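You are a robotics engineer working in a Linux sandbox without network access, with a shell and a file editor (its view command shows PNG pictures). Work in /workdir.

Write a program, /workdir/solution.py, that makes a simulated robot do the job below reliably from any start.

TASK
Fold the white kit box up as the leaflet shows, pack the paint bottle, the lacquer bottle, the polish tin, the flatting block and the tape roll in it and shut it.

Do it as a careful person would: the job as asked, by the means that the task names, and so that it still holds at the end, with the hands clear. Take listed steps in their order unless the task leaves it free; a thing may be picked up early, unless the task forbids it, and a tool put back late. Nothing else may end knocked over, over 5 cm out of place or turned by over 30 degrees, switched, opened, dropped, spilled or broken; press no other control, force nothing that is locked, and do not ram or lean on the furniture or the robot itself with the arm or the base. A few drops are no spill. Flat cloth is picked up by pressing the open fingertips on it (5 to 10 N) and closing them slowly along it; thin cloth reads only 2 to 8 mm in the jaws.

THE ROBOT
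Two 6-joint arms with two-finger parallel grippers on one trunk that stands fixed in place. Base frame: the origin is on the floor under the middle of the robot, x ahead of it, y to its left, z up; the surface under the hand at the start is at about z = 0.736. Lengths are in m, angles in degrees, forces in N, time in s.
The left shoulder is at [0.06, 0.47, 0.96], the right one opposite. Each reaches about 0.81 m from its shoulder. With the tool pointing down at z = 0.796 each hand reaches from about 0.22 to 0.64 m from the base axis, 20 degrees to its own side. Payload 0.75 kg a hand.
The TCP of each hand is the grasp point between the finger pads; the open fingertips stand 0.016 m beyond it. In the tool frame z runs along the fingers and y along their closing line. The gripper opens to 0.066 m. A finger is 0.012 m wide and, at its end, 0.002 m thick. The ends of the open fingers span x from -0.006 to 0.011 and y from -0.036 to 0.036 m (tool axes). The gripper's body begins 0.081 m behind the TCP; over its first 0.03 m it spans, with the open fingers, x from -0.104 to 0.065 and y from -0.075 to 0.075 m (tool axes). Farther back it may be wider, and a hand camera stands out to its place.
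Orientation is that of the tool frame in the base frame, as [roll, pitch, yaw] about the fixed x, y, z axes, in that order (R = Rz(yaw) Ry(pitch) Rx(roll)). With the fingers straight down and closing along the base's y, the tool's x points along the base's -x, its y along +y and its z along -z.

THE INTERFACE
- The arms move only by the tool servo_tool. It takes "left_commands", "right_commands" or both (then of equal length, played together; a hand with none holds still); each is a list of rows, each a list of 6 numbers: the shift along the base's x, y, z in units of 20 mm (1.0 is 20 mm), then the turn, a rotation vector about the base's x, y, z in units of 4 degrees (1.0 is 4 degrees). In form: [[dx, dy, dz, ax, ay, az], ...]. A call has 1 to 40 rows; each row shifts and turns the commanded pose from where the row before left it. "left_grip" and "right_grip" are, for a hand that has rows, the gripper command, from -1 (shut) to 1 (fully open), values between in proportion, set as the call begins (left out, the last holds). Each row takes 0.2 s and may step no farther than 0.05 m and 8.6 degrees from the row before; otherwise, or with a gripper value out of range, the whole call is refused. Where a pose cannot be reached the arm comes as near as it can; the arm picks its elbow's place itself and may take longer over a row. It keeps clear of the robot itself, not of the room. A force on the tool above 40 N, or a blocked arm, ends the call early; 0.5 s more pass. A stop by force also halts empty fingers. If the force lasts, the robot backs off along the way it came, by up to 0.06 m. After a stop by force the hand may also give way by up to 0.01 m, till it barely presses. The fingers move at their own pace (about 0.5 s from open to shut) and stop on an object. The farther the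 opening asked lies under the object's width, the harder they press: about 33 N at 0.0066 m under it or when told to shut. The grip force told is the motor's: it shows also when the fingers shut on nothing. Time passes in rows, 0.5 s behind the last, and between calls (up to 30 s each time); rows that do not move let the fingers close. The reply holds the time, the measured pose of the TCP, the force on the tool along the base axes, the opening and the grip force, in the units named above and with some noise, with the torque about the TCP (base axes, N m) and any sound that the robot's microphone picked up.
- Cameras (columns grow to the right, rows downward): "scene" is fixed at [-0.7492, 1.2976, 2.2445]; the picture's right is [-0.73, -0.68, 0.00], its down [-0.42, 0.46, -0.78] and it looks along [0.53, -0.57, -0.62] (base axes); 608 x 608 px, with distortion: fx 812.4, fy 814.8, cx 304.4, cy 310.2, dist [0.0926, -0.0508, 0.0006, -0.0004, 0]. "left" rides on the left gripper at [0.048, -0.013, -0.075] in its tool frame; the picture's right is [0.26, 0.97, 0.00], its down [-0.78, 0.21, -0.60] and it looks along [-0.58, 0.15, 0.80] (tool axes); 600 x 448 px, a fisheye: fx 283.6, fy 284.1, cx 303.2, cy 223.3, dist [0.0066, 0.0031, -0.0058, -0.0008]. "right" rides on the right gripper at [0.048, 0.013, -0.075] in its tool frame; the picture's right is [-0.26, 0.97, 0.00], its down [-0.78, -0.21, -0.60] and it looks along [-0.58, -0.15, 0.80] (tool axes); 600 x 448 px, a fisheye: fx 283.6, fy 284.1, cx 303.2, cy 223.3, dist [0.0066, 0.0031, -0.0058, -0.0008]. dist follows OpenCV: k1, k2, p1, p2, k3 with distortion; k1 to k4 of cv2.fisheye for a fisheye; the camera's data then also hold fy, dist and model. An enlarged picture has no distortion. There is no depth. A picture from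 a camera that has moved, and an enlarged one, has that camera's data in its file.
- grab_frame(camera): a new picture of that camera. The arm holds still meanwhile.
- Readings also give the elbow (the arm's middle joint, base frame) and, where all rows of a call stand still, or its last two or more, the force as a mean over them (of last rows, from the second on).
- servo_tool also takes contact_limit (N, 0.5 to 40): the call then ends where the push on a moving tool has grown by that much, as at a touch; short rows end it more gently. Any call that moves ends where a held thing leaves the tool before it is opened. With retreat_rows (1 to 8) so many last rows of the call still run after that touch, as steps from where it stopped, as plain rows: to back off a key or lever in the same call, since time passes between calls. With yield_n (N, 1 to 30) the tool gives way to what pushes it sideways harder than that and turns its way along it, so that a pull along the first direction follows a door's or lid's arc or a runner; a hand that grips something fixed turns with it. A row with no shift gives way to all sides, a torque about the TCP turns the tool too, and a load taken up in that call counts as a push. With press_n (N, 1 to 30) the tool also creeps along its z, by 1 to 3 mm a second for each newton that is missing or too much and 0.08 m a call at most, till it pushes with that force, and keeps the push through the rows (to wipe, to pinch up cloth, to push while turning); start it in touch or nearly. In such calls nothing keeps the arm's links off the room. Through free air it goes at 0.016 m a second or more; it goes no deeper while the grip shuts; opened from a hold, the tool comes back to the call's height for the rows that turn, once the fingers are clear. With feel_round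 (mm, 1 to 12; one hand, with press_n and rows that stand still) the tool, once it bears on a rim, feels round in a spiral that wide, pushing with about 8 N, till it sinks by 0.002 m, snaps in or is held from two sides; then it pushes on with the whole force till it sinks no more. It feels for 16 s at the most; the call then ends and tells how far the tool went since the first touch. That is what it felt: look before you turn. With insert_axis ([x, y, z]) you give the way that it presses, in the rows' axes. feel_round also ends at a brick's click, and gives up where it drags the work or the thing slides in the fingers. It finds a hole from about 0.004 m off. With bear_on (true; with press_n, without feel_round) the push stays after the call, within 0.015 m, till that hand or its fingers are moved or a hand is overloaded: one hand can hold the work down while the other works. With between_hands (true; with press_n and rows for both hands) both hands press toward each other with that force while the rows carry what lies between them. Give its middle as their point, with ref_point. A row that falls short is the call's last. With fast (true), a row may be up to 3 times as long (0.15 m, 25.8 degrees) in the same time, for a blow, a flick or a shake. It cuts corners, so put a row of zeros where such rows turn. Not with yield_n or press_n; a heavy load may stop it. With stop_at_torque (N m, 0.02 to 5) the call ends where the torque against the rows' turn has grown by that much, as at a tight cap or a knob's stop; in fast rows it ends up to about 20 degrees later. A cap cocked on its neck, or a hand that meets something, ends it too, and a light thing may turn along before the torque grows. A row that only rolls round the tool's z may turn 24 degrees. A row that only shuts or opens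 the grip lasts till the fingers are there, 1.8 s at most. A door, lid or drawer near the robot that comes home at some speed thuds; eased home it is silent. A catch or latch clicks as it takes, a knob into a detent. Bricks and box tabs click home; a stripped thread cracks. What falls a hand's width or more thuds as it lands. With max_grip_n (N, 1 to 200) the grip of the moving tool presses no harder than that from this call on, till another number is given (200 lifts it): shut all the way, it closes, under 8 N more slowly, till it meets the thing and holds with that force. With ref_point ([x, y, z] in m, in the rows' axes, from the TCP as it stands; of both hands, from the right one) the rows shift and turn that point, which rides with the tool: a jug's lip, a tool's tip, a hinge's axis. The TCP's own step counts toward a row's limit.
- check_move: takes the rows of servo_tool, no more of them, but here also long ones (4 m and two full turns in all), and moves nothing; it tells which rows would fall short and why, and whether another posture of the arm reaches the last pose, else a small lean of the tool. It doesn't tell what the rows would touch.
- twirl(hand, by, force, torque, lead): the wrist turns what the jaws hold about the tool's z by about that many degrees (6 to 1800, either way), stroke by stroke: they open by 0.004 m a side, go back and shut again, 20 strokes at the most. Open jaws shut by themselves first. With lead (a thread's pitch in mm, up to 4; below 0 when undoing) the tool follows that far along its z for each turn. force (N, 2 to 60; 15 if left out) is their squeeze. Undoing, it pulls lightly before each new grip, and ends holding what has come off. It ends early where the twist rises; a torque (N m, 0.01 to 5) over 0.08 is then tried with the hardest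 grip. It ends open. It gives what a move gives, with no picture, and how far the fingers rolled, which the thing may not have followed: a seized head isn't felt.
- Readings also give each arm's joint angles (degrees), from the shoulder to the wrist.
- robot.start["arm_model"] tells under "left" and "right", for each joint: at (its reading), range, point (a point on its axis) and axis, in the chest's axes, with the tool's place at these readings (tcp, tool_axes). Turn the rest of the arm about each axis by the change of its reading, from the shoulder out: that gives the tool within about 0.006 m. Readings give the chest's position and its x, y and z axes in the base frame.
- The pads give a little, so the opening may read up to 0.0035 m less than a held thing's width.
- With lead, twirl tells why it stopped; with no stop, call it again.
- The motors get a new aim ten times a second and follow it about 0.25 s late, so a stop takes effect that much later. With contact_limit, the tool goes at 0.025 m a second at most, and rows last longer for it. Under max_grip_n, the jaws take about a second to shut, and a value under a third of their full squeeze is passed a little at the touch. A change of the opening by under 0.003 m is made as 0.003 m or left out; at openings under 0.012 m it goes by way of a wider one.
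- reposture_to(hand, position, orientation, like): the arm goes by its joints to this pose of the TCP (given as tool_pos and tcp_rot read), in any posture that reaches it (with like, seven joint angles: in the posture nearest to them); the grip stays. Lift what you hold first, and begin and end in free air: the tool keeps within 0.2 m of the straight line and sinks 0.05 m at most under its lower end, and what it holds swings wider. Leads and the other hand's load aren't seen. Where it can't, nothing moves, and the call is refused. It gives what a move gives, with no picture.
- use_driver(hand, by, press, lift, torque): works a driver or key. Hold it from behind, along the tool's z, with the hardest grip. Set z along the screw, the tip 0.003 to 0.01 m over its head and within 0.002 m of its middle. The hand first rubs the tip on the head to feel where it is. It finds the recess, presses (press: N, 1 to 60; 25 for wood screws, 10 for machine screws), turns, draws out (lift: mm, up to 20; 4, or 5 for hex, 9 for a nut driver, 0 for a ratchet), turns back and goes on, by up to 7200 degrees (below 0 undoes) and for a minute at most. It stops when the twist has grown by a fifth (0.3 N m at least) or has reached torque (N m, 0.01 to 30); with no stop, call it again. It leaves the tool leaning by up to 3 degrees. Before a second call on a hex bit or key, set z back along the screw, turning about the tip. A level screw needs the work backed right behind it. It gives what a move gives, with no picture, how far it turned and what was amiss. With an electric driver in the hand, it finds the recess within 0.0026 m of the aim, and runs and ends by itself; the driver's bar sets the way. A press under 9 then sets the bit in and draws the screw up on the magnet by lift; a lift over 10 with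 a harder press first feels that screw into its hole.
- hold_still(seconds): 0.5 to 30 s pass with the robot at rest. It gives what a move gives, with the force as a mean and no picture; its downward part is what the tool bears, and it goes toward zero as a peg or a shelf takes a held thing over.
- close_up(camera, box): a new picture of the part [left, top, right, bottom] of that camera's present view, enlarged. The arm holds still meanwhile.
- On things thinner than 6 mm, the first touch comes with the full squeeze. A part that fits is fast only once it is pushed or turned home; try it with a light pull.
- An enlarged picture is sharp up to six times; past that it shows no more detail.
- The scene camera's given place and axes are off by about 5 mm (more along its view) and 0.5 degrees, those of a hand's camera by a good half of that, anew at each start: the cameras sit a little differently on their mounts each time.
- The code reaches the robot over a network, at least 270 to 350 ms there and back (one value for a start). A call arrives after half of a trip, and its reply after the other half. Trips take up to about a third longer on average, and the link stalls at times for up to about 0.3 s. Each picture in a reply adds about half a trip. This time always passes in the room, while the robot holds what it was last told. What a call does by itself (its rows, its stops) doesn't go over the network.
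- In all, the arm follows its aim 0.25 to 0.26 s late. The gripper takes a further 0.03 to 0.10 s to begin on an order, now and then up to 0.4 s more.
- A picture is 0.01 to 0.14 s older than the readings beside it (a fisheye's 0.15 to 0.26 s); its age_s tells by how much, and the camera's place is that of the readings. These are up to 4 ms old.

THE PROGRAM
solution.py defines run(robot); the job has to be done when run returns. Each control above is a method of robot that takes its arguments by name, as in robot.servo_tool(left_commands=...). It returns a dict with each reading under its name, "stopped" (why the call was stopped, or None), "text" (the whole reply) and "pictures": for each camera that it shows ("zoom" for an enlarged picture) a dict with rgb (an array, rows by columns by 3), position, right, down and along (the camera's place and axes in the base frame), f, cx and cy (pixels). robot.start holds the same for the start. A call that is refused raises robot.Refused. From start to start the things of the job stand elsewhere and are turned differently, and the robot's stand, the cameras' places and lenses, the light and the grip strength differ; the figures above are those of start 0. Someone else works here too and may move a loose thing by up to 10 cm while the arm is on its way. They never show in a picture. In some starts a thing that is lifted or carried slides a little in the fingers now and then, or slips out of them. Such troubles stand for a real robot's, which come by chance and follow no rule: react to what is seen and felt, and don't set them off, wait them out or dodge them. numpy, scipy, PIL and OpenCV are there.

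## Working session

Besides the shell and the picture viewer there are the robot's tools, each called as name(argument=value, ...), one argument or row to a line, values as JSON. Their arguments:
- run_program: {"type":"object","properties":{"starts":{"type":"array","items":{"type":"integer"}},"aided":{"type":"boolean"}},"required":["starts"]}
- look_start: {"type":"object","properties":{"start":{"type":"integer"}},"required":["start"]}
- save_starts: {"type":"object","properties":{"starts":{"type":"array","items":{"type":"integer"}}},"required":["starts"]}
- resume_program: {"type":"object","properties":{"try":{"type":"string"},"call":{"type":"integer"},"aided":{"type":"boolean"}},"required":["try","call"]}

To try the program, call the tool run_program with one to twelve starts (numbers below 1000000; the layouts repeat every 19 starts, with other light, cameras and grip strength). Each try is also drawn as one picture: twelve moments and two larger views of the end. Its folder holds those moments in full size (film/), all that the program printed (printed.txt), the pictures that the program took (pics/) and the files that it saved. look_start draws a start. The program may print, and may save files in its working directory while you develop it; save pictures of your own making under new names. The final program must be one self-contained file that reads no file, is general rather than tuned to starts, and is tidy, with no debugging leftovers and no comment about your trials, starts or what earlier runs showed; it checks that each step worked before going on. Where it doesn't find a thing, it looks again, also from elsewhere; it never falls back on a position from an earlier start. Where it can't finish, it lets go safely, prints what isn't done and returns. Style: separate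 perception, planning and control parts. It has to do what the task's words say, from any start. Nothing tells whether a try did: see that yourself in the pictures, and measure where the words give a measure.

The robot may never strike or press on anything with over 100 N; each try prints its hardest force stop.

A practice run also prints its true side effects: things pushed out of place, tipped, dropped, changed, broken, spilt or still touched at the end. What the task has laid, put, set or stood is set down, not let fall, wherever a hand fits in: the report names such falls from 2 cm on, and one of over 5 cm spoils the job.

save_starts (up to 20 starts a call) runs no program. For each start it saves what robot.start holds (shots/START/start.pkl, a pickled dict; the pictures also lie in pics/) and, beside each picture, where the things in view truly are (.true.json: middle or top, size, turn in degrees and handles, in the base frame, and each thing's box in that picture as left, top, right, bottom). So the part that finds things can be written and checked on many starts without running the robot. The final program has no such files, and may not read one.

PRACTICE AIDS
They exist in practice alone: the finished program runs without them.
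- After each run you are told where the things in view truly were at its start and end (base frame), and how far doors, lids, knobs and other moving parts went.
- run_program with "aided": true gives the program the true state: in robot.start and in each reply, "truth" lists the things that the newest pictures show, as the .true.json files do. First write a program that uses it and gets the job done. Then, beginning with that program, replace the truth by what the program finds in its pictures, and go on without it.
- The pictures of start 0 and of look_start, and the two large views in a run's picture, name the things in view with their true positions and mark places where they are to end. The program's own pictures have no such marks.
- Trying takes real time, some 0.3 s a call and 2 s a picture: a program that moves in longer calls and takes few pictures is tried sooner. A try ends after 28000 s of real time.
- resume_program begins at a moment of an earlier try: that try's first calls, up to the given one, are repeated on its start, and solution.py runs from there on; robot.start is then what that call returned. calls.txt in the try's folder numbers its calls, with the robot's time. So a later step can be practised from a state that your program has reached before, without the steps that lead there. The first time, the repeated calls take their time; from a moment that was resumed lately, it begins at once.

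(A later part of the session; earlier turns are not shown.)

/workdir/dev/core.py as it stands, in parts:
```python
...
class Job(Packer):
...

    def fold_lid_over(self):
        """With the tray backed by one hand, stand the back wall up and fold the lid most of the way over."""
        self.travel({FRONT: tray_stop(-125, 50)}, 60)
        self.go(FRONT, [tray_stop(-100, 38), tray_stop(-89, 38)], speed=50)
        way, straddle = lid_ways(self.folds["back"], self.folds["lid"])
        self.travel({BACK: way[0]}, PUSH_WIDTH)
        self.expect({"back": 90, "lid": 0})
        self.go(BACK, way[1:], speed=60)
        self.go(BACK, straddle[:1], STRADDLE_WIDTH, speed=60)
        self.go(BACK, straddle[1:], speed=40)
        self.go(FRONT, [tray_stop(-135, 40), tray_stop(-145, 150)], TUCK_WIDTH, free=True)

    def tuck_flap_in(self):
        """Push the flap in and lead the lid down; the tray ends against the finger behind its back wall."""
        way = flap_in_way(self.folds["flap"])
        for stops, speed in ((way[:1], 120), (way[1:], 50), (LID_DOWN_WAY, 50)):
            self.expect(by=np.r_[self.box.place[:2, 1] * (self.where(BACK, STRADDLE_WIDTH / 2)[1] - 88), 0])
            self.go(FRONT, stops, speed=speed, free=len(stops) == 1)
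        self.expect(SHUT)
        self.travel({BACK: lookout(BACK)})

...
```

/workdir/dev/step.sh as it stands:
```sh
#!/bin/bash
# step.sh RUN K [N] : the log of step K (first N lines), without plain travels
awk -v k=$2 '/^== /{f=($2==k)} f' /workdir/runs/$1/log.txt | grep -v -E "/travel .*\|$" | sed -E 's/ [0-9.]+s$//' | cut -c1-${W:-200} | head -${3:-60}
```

```bash
cd /workdir && for s in 22; do dev/step.sh 072_start$s 21 48 | tail -n +16 | grep -v withdraw| cut -c1-200 | sed 's/fold_lid_over/F/; s/tuck_flap_in/T/; s/ \(paint\|lacquer\|polish\|flatting\|tape\)=\[[^]]*\]*//g'; done; for s in 21 31; do dev/step.sh 072_start$s 21 10 | tail -n 5| cut -c1-200 | sed 's/fold_lid_over/F/; s/tuck_flap_in/T/; s/ \(paint\|lacquer\|polish\|flatting\|tape\)=\[[^]]*\]*//g'; done; python3 dev/lk.py 072_start24 423,424,440,441,466,467; cat src/b1_box.py
```

```text
LOOK [495, 496] ok fit [75] [399.8 -49.8 -2.7] d[-7.2 -0.8 -0.7] back=57(48) lid=38(48)
498 F/travel r[-2 -129 47] e[-2 -1 1] F[-8 -4 6] w60 | be+=88
499 shut/F r[-1 -94 33] e[-2 -2 -1] F[-8 -6 6] w60 |
502 shut/F l[-2 109 82] e[-2 1 -1] F[2 -1 5] w6 | back=55
503 shut/F l[-1 96 72] e[-1 2 1] F[-10 11 8] w34 | back=62 lid=60 be+=90 be-=91 box=[407 -51 -2 0]
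504 shut/F l[9 65 70] e[9 -1 14] F[-3 8 13] w33 | back=83 lid=57 be-=112 box=[416 -57 -3 0]
505 shut/F r[0 -148 145] e[-1 0 -1] F[-1 1 -8] w32 | be-=108 w-=93
506 shut/T l[8 75 69] e[8 -2 13] F[-4 8 12] w33 r[1 -48 155] e[1 -3 -2] F[-9 -9 -1] w32 | lid=59 flap=47 be-=102
507 shut/T l[8 75 68] e[8 -2 12] F[-4 7 13] w33 r[2 -60 99] e[2 -7 -2] F[-10 -14 6] w31 | lid=68 flap=127 be-=89
508 shut/T l[8 75 67] e[8 -2 11] F[-4 7 11] w34 r[3 -81 60] e[3 -8 0] F[-11 -18 5] w31 | back=85 lid=72 flap=103 box=[419 -55 -2 0] tap
509 T/travel l[8 76 77] e[0 1 -3] F[0 0 -7] w34 r[-1 -75 60] e[-1 -3 0] F[-7 -10 3] w32 | flap=96 box=[418 -43 -4 0]
510 T/travel l[0 148 131] e[0 -2 1] F[8 -8 -3] w34 r[-1 -75 60] e[-1 -3 0] F[-8 -9 3] w32 | w-=95
511 inspect/travel r[-1 -75 80] e[0 0 0] F[-2 -1 -8] w32 | lid=66 flap=87
512 inspect/travel l[-1 149 131] e[-1 -1 1] F[8 -8 -3] w66 r[-1 -148 130] e[-1 2 0] F[10 8 -4] w66 | back=48 lid=48 flap=67 be+=88 w+=97 box=[418 -31 -4 0]
LOOK [513, 514] ok fit [51 67 67] [411.5 -31.6 -4.5] d[-6.5 -0.6 -0.5] back=50(48) lid=47(48)
PRINT shut the lid: the flap isn't in
LOOK [521, 522] ok fit [78] [410.1 -31.8 -4.6] d[-7.9 -0.8 -0.6] back=43(48) lid=55(48)
525 shut/F r[0 -93 31] e[-1 -1 -3] F[-7 -6 6] w60 |
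528 shut/F l[0 97 79] e[0 1 -1] F[3 -2 4] w5 | back=58 lid=60
529 shut/F l[2 95 74] e[2 1 4] F[-11 11 10] w34 | back=61 be+=91
530 shut/F l[21 77 77] e[21 11 21] F[-1 13 14] w34 | back=70 lid=57 be+=118 be-=115 box=[434 -44 -6 0] flattin
531 shut/F r[2 -147 147] e[1 1 1] F[0 1 -8] w32 | back=74 be+=127 w+=94 be-=90 box=[425 -59 -5 0]
532 shut/T l[9 78 63] e[9 1 7] F[1 4 5] w34 r[2 -47 155] e[2 -2 -2] F[-11 -11 -1] w32 | back=52 lid=64 flap=93 be+=90 box=[431 -81 -1 0]
533 shut/T l[7 73 61] e[7 0 5] F[2 2 4] w34 r[-1 -55 100] e[-1 -2 -2] F[-8 -7 4] w32 | lid=66 flap=67 box=[430 -83 0 0]
534 shut/T l[5 73 59] e[5 -2 4] F[3 -1 5] w34 r[1 -74 59] e[1 -1 -1] F[-8 -9 1] w32 | back=55 lid=57 box=[430 -86 -1 0]
535 T/travel l[6 75 82] e[1 1 2] F[1 -2 -7] w34 r[1 -74 59] e[1 -1 -1] F[-10 -9 1] w32 | back=53 lid=51
LOOK [539, 540] ok fit [10 71] [422.7 -87.8 -1.3] d[-7.3 -1.8 -0.3] back=53(52) lid=55(51)
PRINT shut the lid: the flap isn't in
487 shut/F l[-1 96 66] e[-1 2 -4] F[-8 9 5] w34 | back=90 be-=90
488 shut/F l[5 71 54] e[5 5 -1] F[-7 14 8] w34 | lid=62 be+=91 box=[394 -47 -4 0]
489 shut/F r[2 -148 149] e[1 0 3] F[0 2 -8] w32 | lid=61 box=[391 -51 -4 0] tape=
490 shut/T l[2 75 55] e[2 1 0] F[-7 8 6] w34 r[2 -44 155] e[2 1 -1] F[-9 -9 0] w32 |
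491 shut/T l[1 75 53] e[1 1 -3] F[-6 9 5] w34 r[2 -58 99] e[2 -4 -2] F[-6 -10 5] w32 | lid=67 flap=100
490 shut/F l[4 72 55] e[4 6 -1] F[-10 14 6] w34 | lid=62 be+=90 box=[416 -48 -2 0]
491 shut/F r[1 -149 148] e[1 -1 2] F[-1 2 -8] w32 | lid=60 box=[415 -52 -2 0] tape
492 shut/T l[2 75 55] e[2 3 0] F[-7 10 6] w34 r[1 -46 156] e[1 0 -2] F[-11 -9 -1] w32 |
493 shut/T l[1 74 54] e[1 2 -2] F[-7 11 6] w34 r[3 -59 99] e[3 -6 -3] F[-9 -13 6] w32 | lid=71 flap=98
494 shut/T l[1 75 54] e[1 2 -2] F[-7 9 5] w34 r[-1 -72 59] e[-1 0 -1] F[-10 -8 2] w32 | lid=86 flap=93


# ============================================================== box model
# Box frame: x across the base, y from the front wall toward the lid, z up from the card's middle plane.
# A panel is given as it lies in the flat blank; "+" and "-" name the panels at positive and negative x.

CARD = 3.0


def mirrored(half):
    return half + [(-x, y) for x, y in reversed(half)]


def make_panels():
    """name: (parent, a point on the crease, the crease's axis, outline)."""
    panels = {
        "base": (None, None, None, mirrored([(96.5, -86.5), (96.5, 86.5)])),
        "front": ("base", (0, -86.5), -X, mirrored([(98, -137.7), (98, -86.5)])),
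        "rim": ("front", (0, -137.7), -X, mirrored([(93.7, -144.5), (94, -137.7)])),
        "inner": ("rim", (0, -144.5), -X, mirrored([(36, -194.5), (37.5, -197.5), (69.5, -197.5), (71, -194.5),
                                                    (90.5, -194.5), (93.7, -144.5)])),
        "back": ("base", (0, 86.5), X, mirrored([(96.5, 86.5), (96.5, 137.4)])),
        "lid": ("back", (0, 137.4), X, mirrored([(92, 137.4), (92, 300.4)])),
        "flap": ("lid", (0, 300.4), X, mirrored([(86.7, 300.4), (75.5, 342)])),
    }
    for s, sign in ((1, "+"), (-1, "-")):
        outlines = {
            "side": ("base", (96.5, 0), -s * Y, [(96.5, -83.5), (147.3, -83.5), (147.3, 83.5), (96.5, 83.5)]),
            "front ear": ("side" + sign, (0, -83), -X,
                          [(99.8, -144.3), (135.5, -144.3), (145.3, -124.5), (145.3, -83), (99.8, -83)]),
            "back ear": ("side" + sign, (0, 83), X,
                         [(99.8, 83), (145.5, 83), (145.5, 121), (135.5, 140.3), (99.8, 140.3)]),
            "wing": ("lid", (92, 0), -s * Y, [(92, 143.3), (100, 144), (108, 149), (117, 159), (126, 173),
                                              (134.5, 190), (134.5, 277), (92, 293)]),
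        }
        for name, (parent, point, axis, outline) in outlines.items():
            panels[name + sign] = (parent, (s * point[0], point[1]), axis, [(s * x, y) for x, y in outline][::s])
    return {n: (parent, None if p is None else np.r_[p, 0.0], axis, np.array(outline, float))
            for n, (parent, p, axis, outline) in panels.items()}


PANELS = make_panels()
SLOTS = [np.array([(36, -83.3), (36, -79), (71, -79), (71, -83.3)]) - (shift, 0) for shift in (0, 107)]
PATTERN_CORNER, PATTERN_CELL = np.array([-150.0, -200.0]), 0.25


def make_pattern():
    """A raster of the blank that holds each panel's number, and -1 off the card."""
    pattern = np.full((2200, 1200), -1, np.int8)
    for number, outline in list(enumerate(p[3] for p in PANELS.values())) + [(-1, slot) for slot in SLOTS]:
        cv2.fillPoly(pattern, [np.round((outline - PATTERN_CORNER) / PATTERN_CELL).astype(np.int32)], number)
    return pattern


PATTERN = make_pattern()


def panel_at(points):
    cells = np.clip((points[..., :2] - PATTERN_CORNER) / PATTERN_CELL + 0.5, 0, (1199, 2199)).astype(int)
    return PATTERN[cells[..., 1], cells[..., 0]]


def make_edges(spacing=4.0):
    """Points along all edges: panel number, point, outward normal, and face (1 or -1 at a cut, 0 at a crease)."""
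    edges = []
    for number, outline in list(enumerate(p[3] for p in PANELS.values())) + [(0, slot) for slot in SLOTS]:
        for a, b in zip(outline, np.roll(outline, -1, axis=0)):
            count = int(np.linalg.norm(b - a) / spacing)
            normal = np.cross(unit(np.r_[b - a, 0]), Z)
            for share in (np.arange(count) + 0.5) / count if count > 1 else []:
                point = np.r_[a + (b - a) * share, 0]
                neighbour = panel_at(point + normal * 0.8)
                faces = (1, -1) if neighbour < 0 else (0,) if neighbour < number else ()
                edges += [(number, point + Z * face * CARD / 2, normal, face) for face in faces]
    return [np.array(column) for column in zip(*edges)]


EDGE_PANEL, EDGE_POINT, EDGE_NORMAL, EDGE_FACE = make_edges()


class Box:
    """Where the box lies and how far each crease is folded (degrees).

    With side -1 the lid lies to the right and the frame is mirrored, so x still points away from the robot.
    """

    def __init__(self, spot, height, side, folds=None):
        self.spot, self.height, self.side = np.array(spot, float), height, side  # spot: x, y, yaw
        self.folds = dict.fromkeys(PANELS, 0.0) | (folds or {})
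        self.tucked = self.folds["back"] + self.folds["lid"] > 168
        self.place = pose((spot[0], spot[1], height), turn(Z, spot[2]) * (1, side, 1))

    def changed(self, by=(0, 0, 0), folds=None):
        return Box(self.spot + by, self.height, self.side, self.folds | (folds or {}))

    @cached_property
    def poses(self):
        """For each panel, the transform from the flat blank to the base frame."""
        poses = {}
        for name, (parent, point, axis, _) in PANELS.items():
            fold = 92 if name == "flap" and self.tucked else self.folds[name]
            poses[name] = self.place if parent is None else poses[parent] @ about(point, axis, fold)
        return np.array(list(poses.values()))

    def carry(self, panels, points):
        return np.einsum("nij,nj->ni", self.poses[panels, :3, :3], points) + self.poses[panels, :3, 3]

    def depth(self, eye, points):
        """How far from the eye the line of sight through each point first meets card."""
        eyes = np.einsum("kji,kj->ki", self.poses[:, :3, :3], eye - self.poses[:, :3, 3])[:, None]
        rays = unit(points - eye) @ self.poses[:, :3, :3]
        lengths = -eyes[..., 2] / (rays[..., 2] + 1e-12)
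        met = panel_at(eyes + rays * lengths[..., None]) == np.arange(len(PANELS))[:, None]
        return np.where(met & (lengths > 0), lengths, np.inf).min(axis=0)

    def edges(self, eye, band=1.5):
        """The edge points that show as a step from white to dark, with this wide a band on either side.

        Returns their panels, their places and the directions toward the dark side.
        """
        points = self.carry(EDGE_PANEL, EDGE_POINT)
        normals = self.carry(EDGE_PANEL, EDGE_POINT + EDGE_NORMAL) - points
        ups, rays = self.poses[EDGE_PANEL, :3, 2], unit(points - eye)
        faces = ups * EDGE_FACE[:, None]
        cut_width = -dot(normals, rays) * CARD * (EDGE_FACE != 0)
        darkward = unit(np.cross(np.cross(ups, normals), rays))
        darkward *= np.sign(dot(darkward, np.where(cut_width[:, None] > 0, -faces, normals)))[:, None]
        points = points + darkward * (EDGE_FACE == 0)[:, None] * CARD / 2
        dark = cut_width > band * 0.8
        wrapped = np.array([name.startswith("front ear") for name in PANELS]) & (self.folds["rim"] > 70)
        kept = np.flatnonzero((dark | (dot(faces, rays) <= 0)) & ~wrapped[EDGE_PANEL])
        points, step = points[kept], darkward[kept] * (band + 1)
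        shown = ((self.depth(eye, points) > np.linalg.norm(points - eye, axis=1) - 4)
                 & np.isfinite(self.depth(eye, points - step)) & (dark[kept] | np.isinf(self.depth(eye, points + step))))
        return EDGE_PANEL[kept[shown]], points[shown], darkward[kept[shown]]
```

View /tmp/m.png

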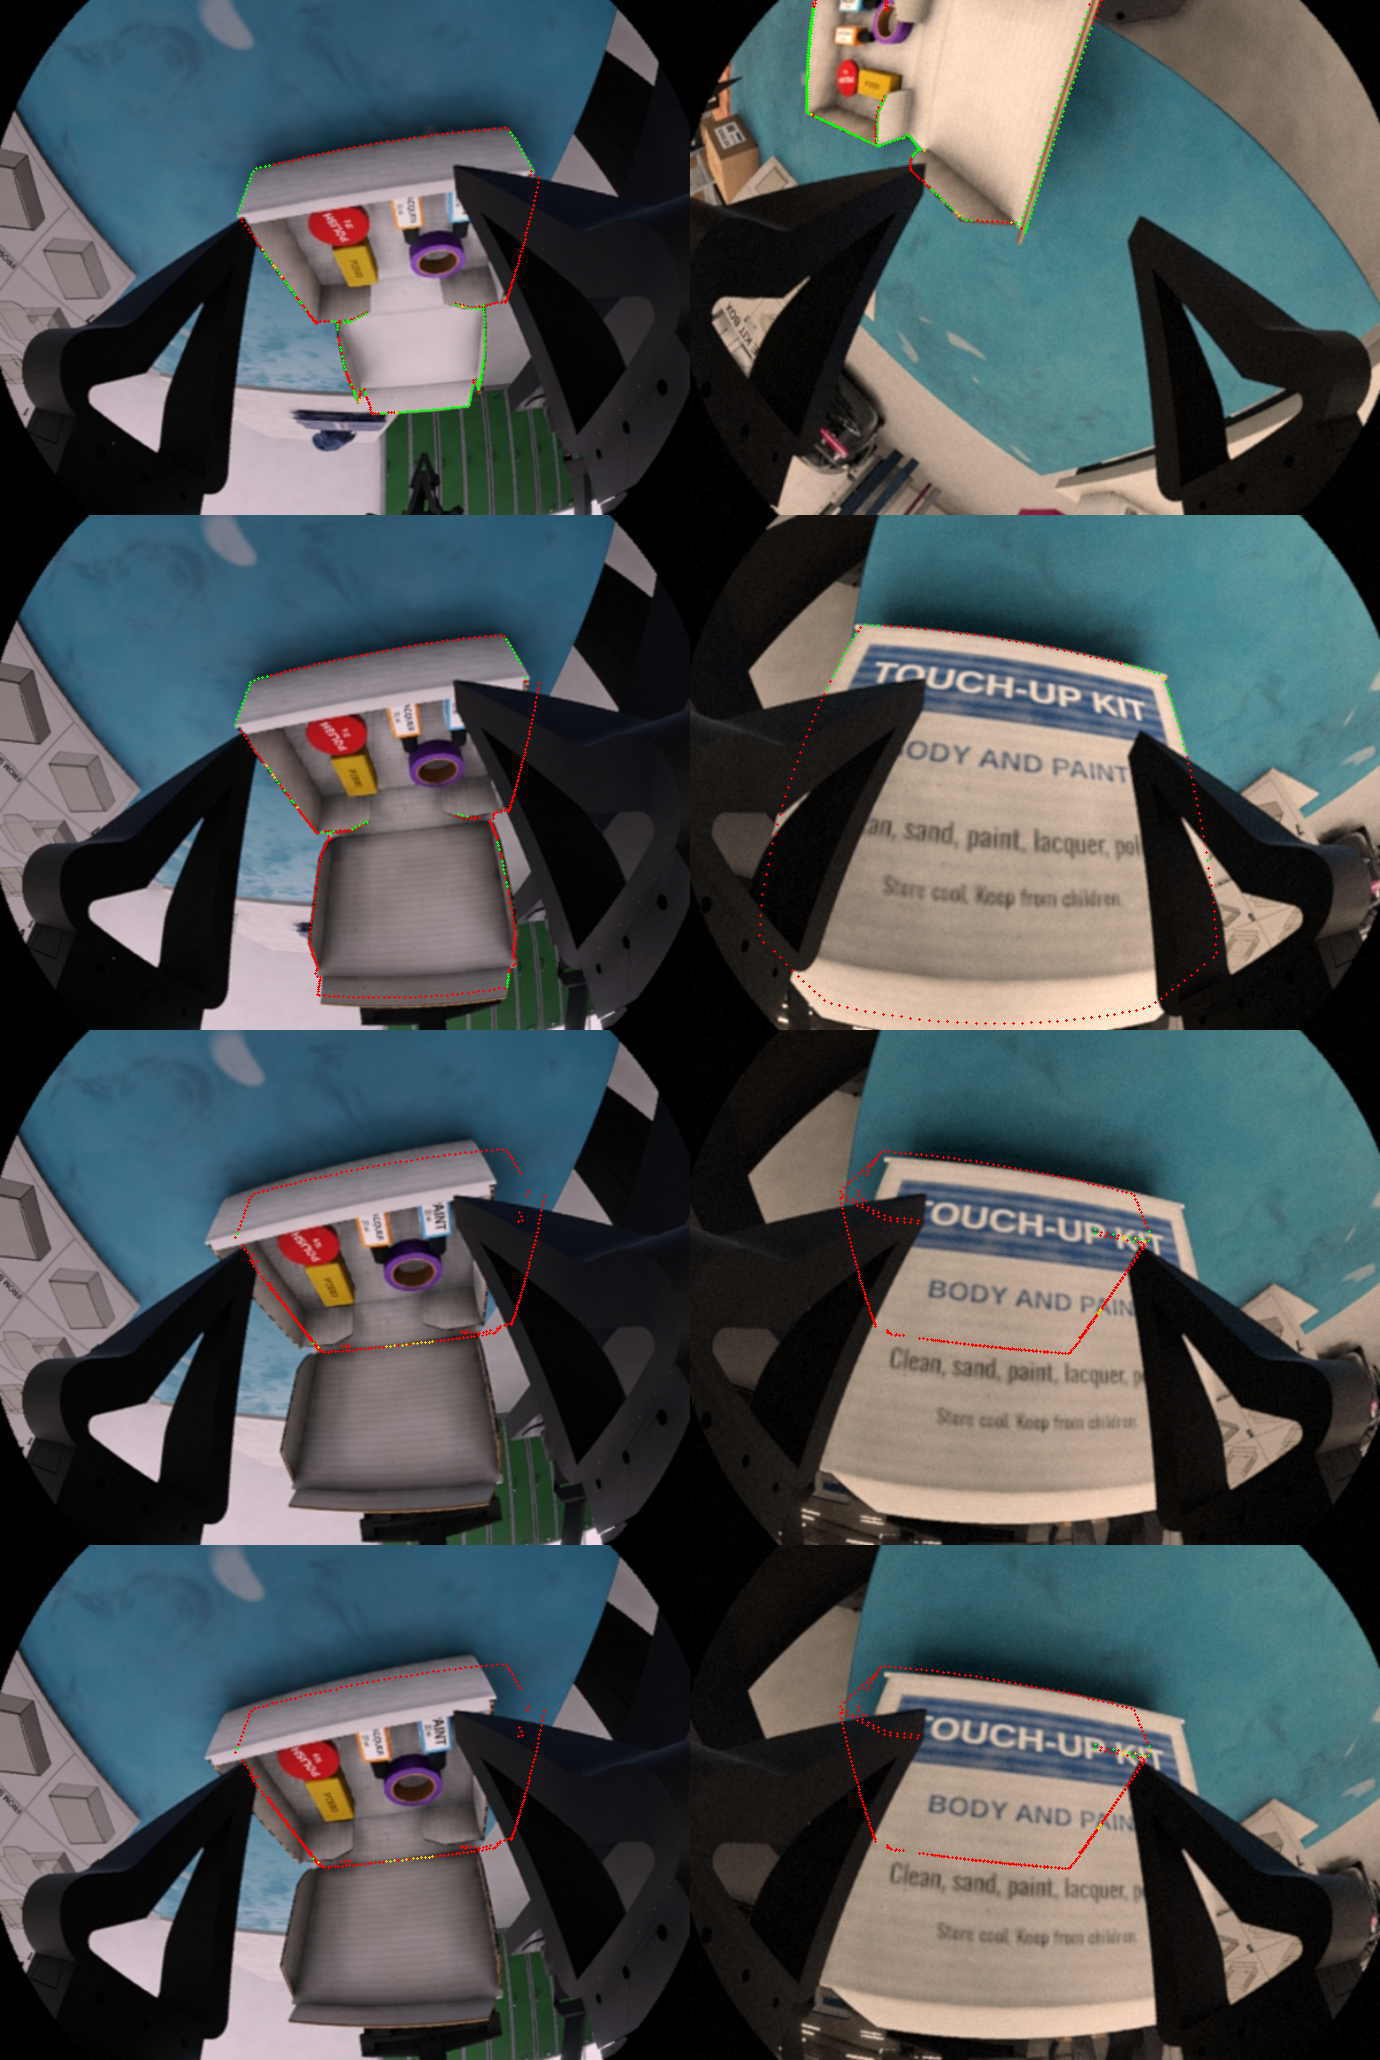

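```bash
cd /workdir && wc -l src/* && cat src/e_job.py
```

```text
  168 src/a_base.py
  137 src/b1_box.py
  183 src/b2_see.py
  133 src/b3_items.py
   68 src/b4_scene.py
  307 src/c1_fold.py
  134 src/c2_pack.py
  202 src/d_control.py
  444 src/e_job.py
 1776 total


# ============================================================== the job

class Worker:
    """Moves and looks in the box's frame."""

    def __init__(self, robot):
        self.scene = Scene()
        self.mover = Mover(robot, self.scene.calibration)
        self.pinned = None  # the hold that is being kept

    @property
    def box(self):
        return self.scene.box

    @property
    def folds(self):
        return self.scene.box.folds

    def hand(self, role):
        return hand_for(role, self.box)

    def where(self, role, across=0.0):
        """Where the tip is, or a point this far from it along the closing line."""
        return apply(inverse(self.box.place) @ self.mover.arms[self.hand(role)].tip, Y * across * self.box.side)

    def expect(self, folds=None, by=(0, 0, 0)):
        self.scene.box = self.box.changed(by, folds)

    def go(self, role, stops, width=None, **options):
        hand = self.hand(role)
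        self.mover.move({hand: [stop.placed(self.box.place) for stop in stops]},
                        None if width is None else {hand: width}, **options)

    def travel(self, stops, width=None):
        """Lead the hands of these roles to their stops, over all that lies on the table."""
        if self.pinned and self.pinned.role in stops:
            self.pinned = None
        self.mover.travel({self.hand(role): stop.placed(self.box.place) for role, stop in stops.items()},
                          clear_height(self.box), width)

    def look(self, roles, *searches):
        """Follow the box with these hands' cameras, from higher up as well if need be."""
        hands, views = [self.hand(role) for role in roles], []
        for shift in (None, pose((25, 0, 35))):
            if shift is not None:
                self.mover.move({hand: [Stop(shift @ self.mover.arms[hand].goal.tip)] for hand in hands}, free=True)
            views += [self.mover.view(hand) for hand in hands]
            if self.scene.see_box(views, searches):
                return
        raise Trouble("the box isn't seen as expected")

    def inspect(self, stops, *searches):
        self.travel(stops, FULL_OPEN)
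        self.look(stops, *searches)

    def pin(self, hold, force=20.0):
        if self.pinned != hold:
            self.travel({hold.role: hold.stop(8)}, 0)
            self.go(hold.role, [hold.stop(3), hold.stop(3, force)], speed=40)
            self.pinned = hold

    def rest(self, hands):
        away = [hand for hand in hands if not is_near(self.mover.arms[hand].goal.tip, rest_stop(hand).tip)]
        if away:
            self.mover.travel({hand: rest_stop(hand) for hand in away}, clear_height(self.box))

    def withdraw(self):
        """Let go of the card, and lead both hands back along their fingers and up."""
        hands, hold, self.pinned = HANDS, self.pinned, None
        if hold:
            hands = self.hand(1 - hold.role), self.hand(hold.role)
            self.go(hold.role, [hold.stop(3, 15)], speed=40)
        for hand in hands:
            arm = self.mover.arms[hand]
            if self.box and arm.tip[2, 3] < clear_height(self.box):
                if arm.pinching:
                    self.mover.grip(hand, max(arm.width + 8, 40))
                self.mover.move({hand: [Stop(arm.tip), Stop(pose(Z * 10) @ arm.tip @ pose(-Z * 50))]}, speed=60, free=True)
        if self.box:
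            self.rest(HANDS)


class Packer(Worker):
    """Finds the blank and the things, and moves the things."""

    def survey(self, hands, shift=0):
        views = []
        for stops in zip(*(survey_stops(hand, shift) for hand in hands)):
            self.mover.travel(dict(zip(hands, stops)), ROUGH_TABLE_HEIGHT + 200)
            views += [self.mover.view(hand) for hand in hands]
        return views

    def find_all(self):
        scene = self.scene
        views = [self.mover.view(hand) for hand in HANDS] + self.survey(HANDS)
        for view in views:
            scene.see_blank(view)
        check(self.box, "the blank isn't found")
        for hand in HANDS:
            for stop in calibration_stops(hand, self.box):
                self.mover.travel({hand: stop}, self.box.height + 60)
                scene.see_blank(self.mover.view(hand))
            self.mover.travel({hand: rest_stop(hand)}, self.box.height + 60)
            check(scene.calibration.count(hand) > 6, "too few pictures show the blank")
        for view in views:
            view.place = scene.calibration.camera(view)
        for name in KINDS:
            if not scene.see_item(name, views):
                self.search(name)
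        scene.table = Table(views, scene.calibration.blanks[0], scene.items.values())

    def search(self, name):
        check(any(self.scene.see_item(name, self.survey(HANDS, shift)) for shift in (0, 190, -120)), f"the {name} isn't found")

    def approach(self, name, places):
        """Come down over a thing for as long as it is seen to stay put; returns the plan for it."""
        mover, close = self.mover, False
        for _ in range(9):
            before, plan = self.scene.items[name], plan_transfer(name, self.scene, places())
            check(plan, f"the {name} is out of reach")
            if close and is_near(mover.arms[plan.hand].goal.tip, plan.way[0] @ HOVER):
                mover.travel({plan.hand: Stop(plan.way[0] @ CLOSE)}, self.box.height, plan.width)
            else:
                close = False
                self.rest(set(HANDS) - {plan.hand})
                mover.travel({plan.hand: Stop(plan.way[0] @ HOVER)}, clear_height(self.box), FULL_OPEN)
            seen = self.scene.see_item(name, [mover.view(plan.hand)], 130)
            moved = np.linalg.norm(self.scene.items[name].point - before.point)
            if close and seen and moved < 4:
                return plan
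            if not close and not seen:
                self.search(name)
            close = seen and not close
        raise Trouble(f"the {name} isn't where it was seen")

    def transfer(self, name, places):
        """Pick a thing up and set it down at one of the places that this function gives."""
        mover, kind = self.mover, KINDS[name]
        plan = self.approach(name, places)
        hand, way = plan.hand, [Stop(tip) for tip in plan.way]
        mover.settle(hand)
        mover.move({hand: way[:1]}, speed=50)
        held = mover.grip(hand, 0, rest=7, force=ITEM_GRIP)
        check(abs(held - kind.width) < 7, f"the {name} isn't in the fingers")
        self.carry(hand, way)
        mover.grip(hand, held + 9)
        mover.move({hand: [Stop(plan.way[-1] @ HOVER)]}, speed=70, free=True)
        self.scene.items[name] = plan.place
        mover.grip(hand, FULL_OPEN)
        check(self.scene.see_item(name, [mover.view(hand)], 60), f"the {name} isn't seen where it was set down")

    def carry(self, hand, way):
        """Carry a thing along its way; if that is barred, set it down where it came from."""
        arm = self.mover.arms[hand]
        held = arm.width
        try:
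            self.mover.move({hand: way[1:-1]}, speed=100)
        except Trouble as trouble:
            if not isinstance(trouble, Slip):
                self.mover.move({hand: arm.rest_of(way[::-1])}, speed=60)
            raise
        self.mover.move({hand: way[-1:]}, speed=50)
        check(arm.width > held - 5, "it has slipped out of the fingers")

    def clear_ground(self):
        needed = swept_ground(self.box, work_spot(self.scene.table, self.box, *BLANK_SPOT))
        for name in KINDS:
            if needed.query(outline(name, self.scene.items[name])[:, :2])[0].min() < 12:
                self.transfer(name, lambda: spare_places(name, self.scene, needed))

    def pack(self, name):
        self.rest([self.hand(BACK)])
        self.inspect({FRONT: TRAY_LOOKOUT})
        self.transfer(name, lambda: berth(name, self.box))
        check(is_packed(name, self.scene.items[name], self.box), f"the {name} lies askew")

    def check_packing(self):
        """Look at all things in the tray once more, and pack again what is out of place."""
        self.inspect({FRONT: TRAY_LOOKOUT})
        views = [self.mover.view(self.hand(FRONT))]
        self.travel({FRONT: TRAY_LOOKOUT.placed(pose((0, 60, -50)))})
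        views.append(self.mover.view(self.hand(FRONT)))
        for name in BERTHS:
            if not (self.scene.see_item(name, views, 60) and is_packed(name, self.scene.items[name], self.box)):
                self.pack(name)


class Job(Packer):
    """Folds the box and shuts it."""

    def slide(self, roles, spot):
        """Slide the box to a spot with the hands that have hold of it."""
        start, by = self.box, spot - self.box.spot
        moves = [start.changed(by * share).place @ inverse(start.place) for share in (0.25, 0.5, 0.75, 1)]
        self.mover.move({hand: [self.mover.arms[hand].goal.placed(move) for move in moves]
                         for hand in map(self.hand, roles)}, speed=40)
        self.expect(by=by)

    def lay_out(self):
        """Bring the blank to where both hands reach all of it."""
        spot = work_spot(self.scene.table, self.box, *BLANK_SPOT)
        for _ in range(4):
            holds = [drag_hold(role, self.box, spot) for role in (FRONT, BACK)]
            self.inspect({hold.role: hold.stop(90) for hold in holds})
            if (np.abs(spot - self.box.spot) < (6, 12, 3)).all():
                return
            self.travel({hold.role: hold.stop(8) for hold in holds}, 0)
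            for hold in holds:
                self.go(hold.role, [hold.stop(3), hold.stop(3, 8)], speed=40)
            self.slide((FRONT, BACK), spot)
        raise Trouble("the blank doesn't slide")

    def pry(self, name, crease):
        """Pin the card, and pry a panel off the table far enough for a finger to get under it."""
        leaf = LEAVES[name]
        role, search = 1 - leaf.hold.role, angles(crease, 0, 110)
        self.inspect({role: leaf.lookout}, search)
        self.pin(leaf.hold)
        self.look([role], search)
        for drop in (6.5, 6.5, 2.5):  # at last, the inner finger rides on the card and keeps the outer one off the table
            if self.folds[crease] > PRIED:
                return
            way = self.reachable(role, partial(leaf.pry, drop))
            self.travel({role: way[0]}, leaf.width)
            self.go(role, way[1:4], speed=30)
            self.go(role, way[4:-1], speed=30)
            self.go(role, way[-1:])
            self.inspect({role: leaf.lookout}, search)
        check(self.folds[crease] > PRIED, "the finger slips off the edge")

    def reachable(self, role, way_for):
        """The way with the least lean of the fingers that the arm reaches."""
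        ways = [way_for(lean) for lean in (1, 1.5, 2, 2.5, 3)]
        return min(ways, key=lambda way: way_strain(self.hand(role), [stop.placed(self.box.place).tip for stop in way]))

    def fold_leaf(self, name):
        """Raise a panel, and hold it bent over so that its crease sets."""
        self.pry(name, name)
        leaf = LEAVES[name]
        role, (least, best), (angle, most) = 1 - leaf.hold.role, leaf.wanted, leaf.bends
        for _ in range(3):
            if self.folds[name] > least:
                return
            way = self.reachable(role, partial(leaf.bend, self.folds[name], angle))
            self.travel({role: way[0]}, leaf.width)
            self.go(role, way[1:-4], speed=60)
            self.mover.wait(leaf.seconds)
            self.go(role, way[-4:], speed=60)
            self.expect({name: best})
            self.inspect({role: leaf.lookout}, angles(name, 0, 115))
            angle = min(angle + (best - self.folds[name]) * 1.3, most)
        check(self.folds[name] > least, "it springs back too far")

    def fold_ear(self, name):
        hold = EAR_HOLDS[name.split()[0]]
        role, search = 1 - hold.role, angles(name, 0, 115, 5)
        self.inspect({role: lookout(role)}, search)
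        if self.pinned != hold:
            self.pin(hold)
            self.look([role], search)
        for _ in range(2):
            there, back = ear_ways(name)
            self.travel({role: there[0]}, EAR_WIDTH)
            self.go(role, there[1:], speed=60)
            self.mover.wait(12)
            self.go(role, back)
            self.expect({name: 88})
            self.inspect({role: lookout(role)}, search)
            if self.folds[name] > 72:
                return
        raise Trouble("it springs back too far")

    def roll_front_wall(self):
        """Stand the front wall up, roll the inner wall over the ears and press its tabs home."""
        if self.folds["front"] > 10:
            self.inspect({FRONT: lookout(FRONT), BACK: lookout(BACK)}, FRONT_WALL_SHAPES)
            self.pin(LEAVES["inner"].hold)
            self.look([FRONT])
        else:
            self.pry("inner", "rim")
        stages = roll_over_stages()
        if self.folds["front"] > 70 and self.folds["inner"] > 60:
            stages = stages[3:]
            self.travel({FRONT: stages[0][0].placed(pose(Z * 35))}, FULL_OPEN)
        else:
            way = front_wall_way()
            self.travel({FRONT: way[0]}, 0)
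            self.go(FRONT, way[1:], speed=60)
        self.expect(LOCKED)
        self.mover.clicks = 0
        for stop, width in stages:
            self.bear_down(stop, width)
        clicked = False
        for _ in range(3):
            with suppress(Overload):
                self.pinch_front_wall(stages[-1][0])
                clicked = self.press_tabs_home()
            if clicked:
                break
        self.travel({BACK: lookout(BACK)})
        self.mover.grip(self.hand(FRONT), FULL_OPEN)
        self.inspect({FRONT: lookout(FRONT), BACK: lookout(BACK)}, FRONT_WALL_SHAPES)
        check(self.folds["front"] > 80 and (clicked or self.folds["rim"] + self.folds["inner"] > 165), "the tabs aren't home")
        self.expect(LOCKED)

    def bear_down(self, stop, width=None):
        """Lead the front hand down toward a stop, pressing only moderately on what bars its way."""
        short = max(self.where(FRONT)[2] - 15 - stop.tip[2, 3], 0)
        self.go(FRONT, [stop.placed(pose(Z * short))], width, speed=50)

    def pinch_front_wall(self, stop):
        """Pinch the double wall flat; each time the fingers ease, they slide farther down it."""
        hand = self.hand(FRONT)
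        arm = self.mover.arms[hand]
        for width in (26, 26, 29, 29, 32, 32, 35):
            check(self.mover.grip(hand, 0) > 5, "the inner wall isn't in the fingers")
            if arm.width < 10 and self.where(FRONT)[2] < 28:
                return
            self.mover.grip(hand, width, rest=2)
            if self.where(FRONT)[2] > 26:
                if arm.force[2] < 6:  # on letting go, the robot has eased its arm
                    arm.restart()
                self.bear_down(stop)
        raise Trouble("the inner wall doesn't fold down")

    def press_tabs_home(self):
        """Bear on the rim and work the pinch; True once both tabs have clicked."""
        hand = self.hand(FRONT)
        for shift in (-0.5, -2.5, 1.5, -0.5):
            y = self.where(FRONT)[1] + shift
            self.travel({BACK: on_rim(y, 10)})
            self.mover.settle(self.hand(BACK))
            self.go(BACK, [on_rim(y, 0), on_rim(y, 0, 20)], speed=30)
            for width in (13, 13, 18, 18):
                self.mover.grip(hand, width)
                self.mover.grip(hand, 0)
                if self.mover.clicks >= 2:
                    return True
                if self.where(BACK)[2] < WALL_HEIGHT - 7:
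                    break
        return False

    def shift_tray(self):
        """Bring the lid to where both hands reach it."""
        spot = work_spot(self.scene.table, self.box, *LID_SPOT)
        self.inspect({FRONT: lookout(FRONT)})
        self.travel({FRONT: wall_grip()}, 40)
        check(self.mover.grip(self.hand(FRONT), 0) > 4, "the front wall isn't in the fingers")
        self.slide([FRONT], spot)
        self.mover.grip(self.hand(FRONT), 40)

    def raise_back_wall(self):
        """Draw the tray back by its flap, then pull the lid up, taut, so that the back wall's crease gives."""
        search = angles("back", 0, 60)
        self.inspect({BACK: LEAVES["flap"].lookout, FRONT: lookout(FRONT)}, search)
        if self.folds["back"] > RAISED:
            return
        hand, flap = self.hand(BACK), self.folds["flap"]
        grip = flap_grip(self.folds["back"], 0, flap)
        self.travel({BACK: Stop(grip.tip @ pose(-Z * 35))}, 24)
        self.go(BACK, [grip], speed=50)
        check(self.mover.grip(hand, 0) > 1, "the flap isn't in the fingers")
        self.slide([BACK], self.box.spot + np.r_[self.box.place[:2, 1] * (TRAY_Y - self.box.spot[1] * self.box.side), 0])
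        self.inspect({FRONT: lookout(FRONT)})
        self.pin(FLOOR_HOLD, 16)
        up, down = pull_up_ways(flap)
        self.expect({"back": 60})
        self.go(BACK, up, speed=80)
        self.mover.wait(8)
        self.go(BACK, down, speed=80)
        self.mover.grip(hand, 24)
        self.go(BACK, [Stop(down[-1].tip @ pose(-Z * 45))], free=True)
        self.expect({"back": 18})
        self.inspect({FRONT: TRAY_LOOKOUT}, search)
        check(self.folds["back"] > RAISED, "the back wall lies flat again")

    def fold_lid_over(self):
        """With the tray backed by one hand, stand the back wall up and fold the lid most of the way over."""
        self.travel({FRONT: tray_stop(-125, 50)}, 60)
        self.go(FRONT, [tray_stop(-100, 38), tray_stop(-89, 38)], speed=50)
        way, straddle = lid_ways(self.folds["back"], self.folds["lid"])
        self.travel({BACK: way[0]}, PUSH_WIDTH)
        self.expect({"back": 90, "lid": 0})
        self.go(BACK, way[1:], speed=60)
        self.go(BACK, straddle[:1], STRADDLE_WIDTH, speed=60)
        self.go(BACK, straddle[1:], speed=40)
        self.go(FRONT, [tray_stop(-135, 40), tray_stop(-145, 150)], TUCK_WIDTH, free=True)

    def tuck_flap_in(self):
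        """Push the flap in and lead the lid down; the tray ends against the finger behind its back wall."""
        way = flap_in_way(self.folds["flap"])
        for stops, speed in ((way[:1], 120), (way[1:], 50), (LID_DOWN_WAY, 50)):
            self.expect(by=np.r_[self.box.place[:2, 1] * (self.where(BACK, STRADDLE_WIDTH / 2)[1] - 88), 0])
            self.go(FRONT, stops, speed=speed, free=len(stops) == 1)
        self.expect(SHUT)
        self.travel({BACK: lookout(BACK)})

    def lid_angle(self, back_lookout):
        self.inspect({FRONT: lookout(FRONT), BACK: back_lookout}, LID_SHAPES)
        return self.folds["back"] + self.folds["lid"]

    def shut(self):
        if self.lid_angle(HIGH_LOOKOUT) < 168:
            self.fold_lid_over()
            self.tuck_flap_in()
            check(self.lid_angle(lookout(BACK)) > 168, "the flap isn't in")
        self.travel({FRONT: on_top(75)}, 0)
        self.go(FRONT, [on_top(WALL_HEIGHT + 1)], speed=30, rest=3)
        check(self.lid_angle(lookout(BACK)) > 175, "the lid doesn't stay down")

    def steps(self):
        ears = [f"{end} ear{sign}" for end in ("front", "back") for sign in "-+"]
        return [("find the blank and the things", self.find_all), ("make room", self.clear_ground),
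                ("lay the blank out", self.lay_out),
                *((f"fold {name}", partial(self.fold_leaf, name)) for name in ("side+", "side-")),
                *((f"fold {name}", partial(self.fold_ear, name)) for name in ears),
                ("lock the front wall", self.roll_front_wall), ("shift the tray", self.shift_tray),
                *((f"fold {name}", partial(self.fold_leaf, name)) for name in ("wing+", "wing-", "flap")),
                ("raise the back wall", self.raise_back_wall),
                *((f"pack the {name}", partial(self.pack, name)) for name in BERTHS),
                ("check the packing", self.check_packing), ("shut the lid", self.shut)]

    def attempt(self, title, step):
        for _ in range(4):
            try:
                step()
                return True
            except Trouble as trouble:
                print(f"{title}: {trouble}")
                with suppress(Trouble):
                    self.withdraw()
        return False


def run(robot):
    job = Job(robot)
    steps = job.steps()
    while steps and job.attempt(*steps[0]):
        steps.pop(0)
    with suppress(Trouble):
        job.withdraw()
    print("Not done: " + ", ".join(title for title, _ in steps) if steps else "The box is folded, packed and shut.")
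```

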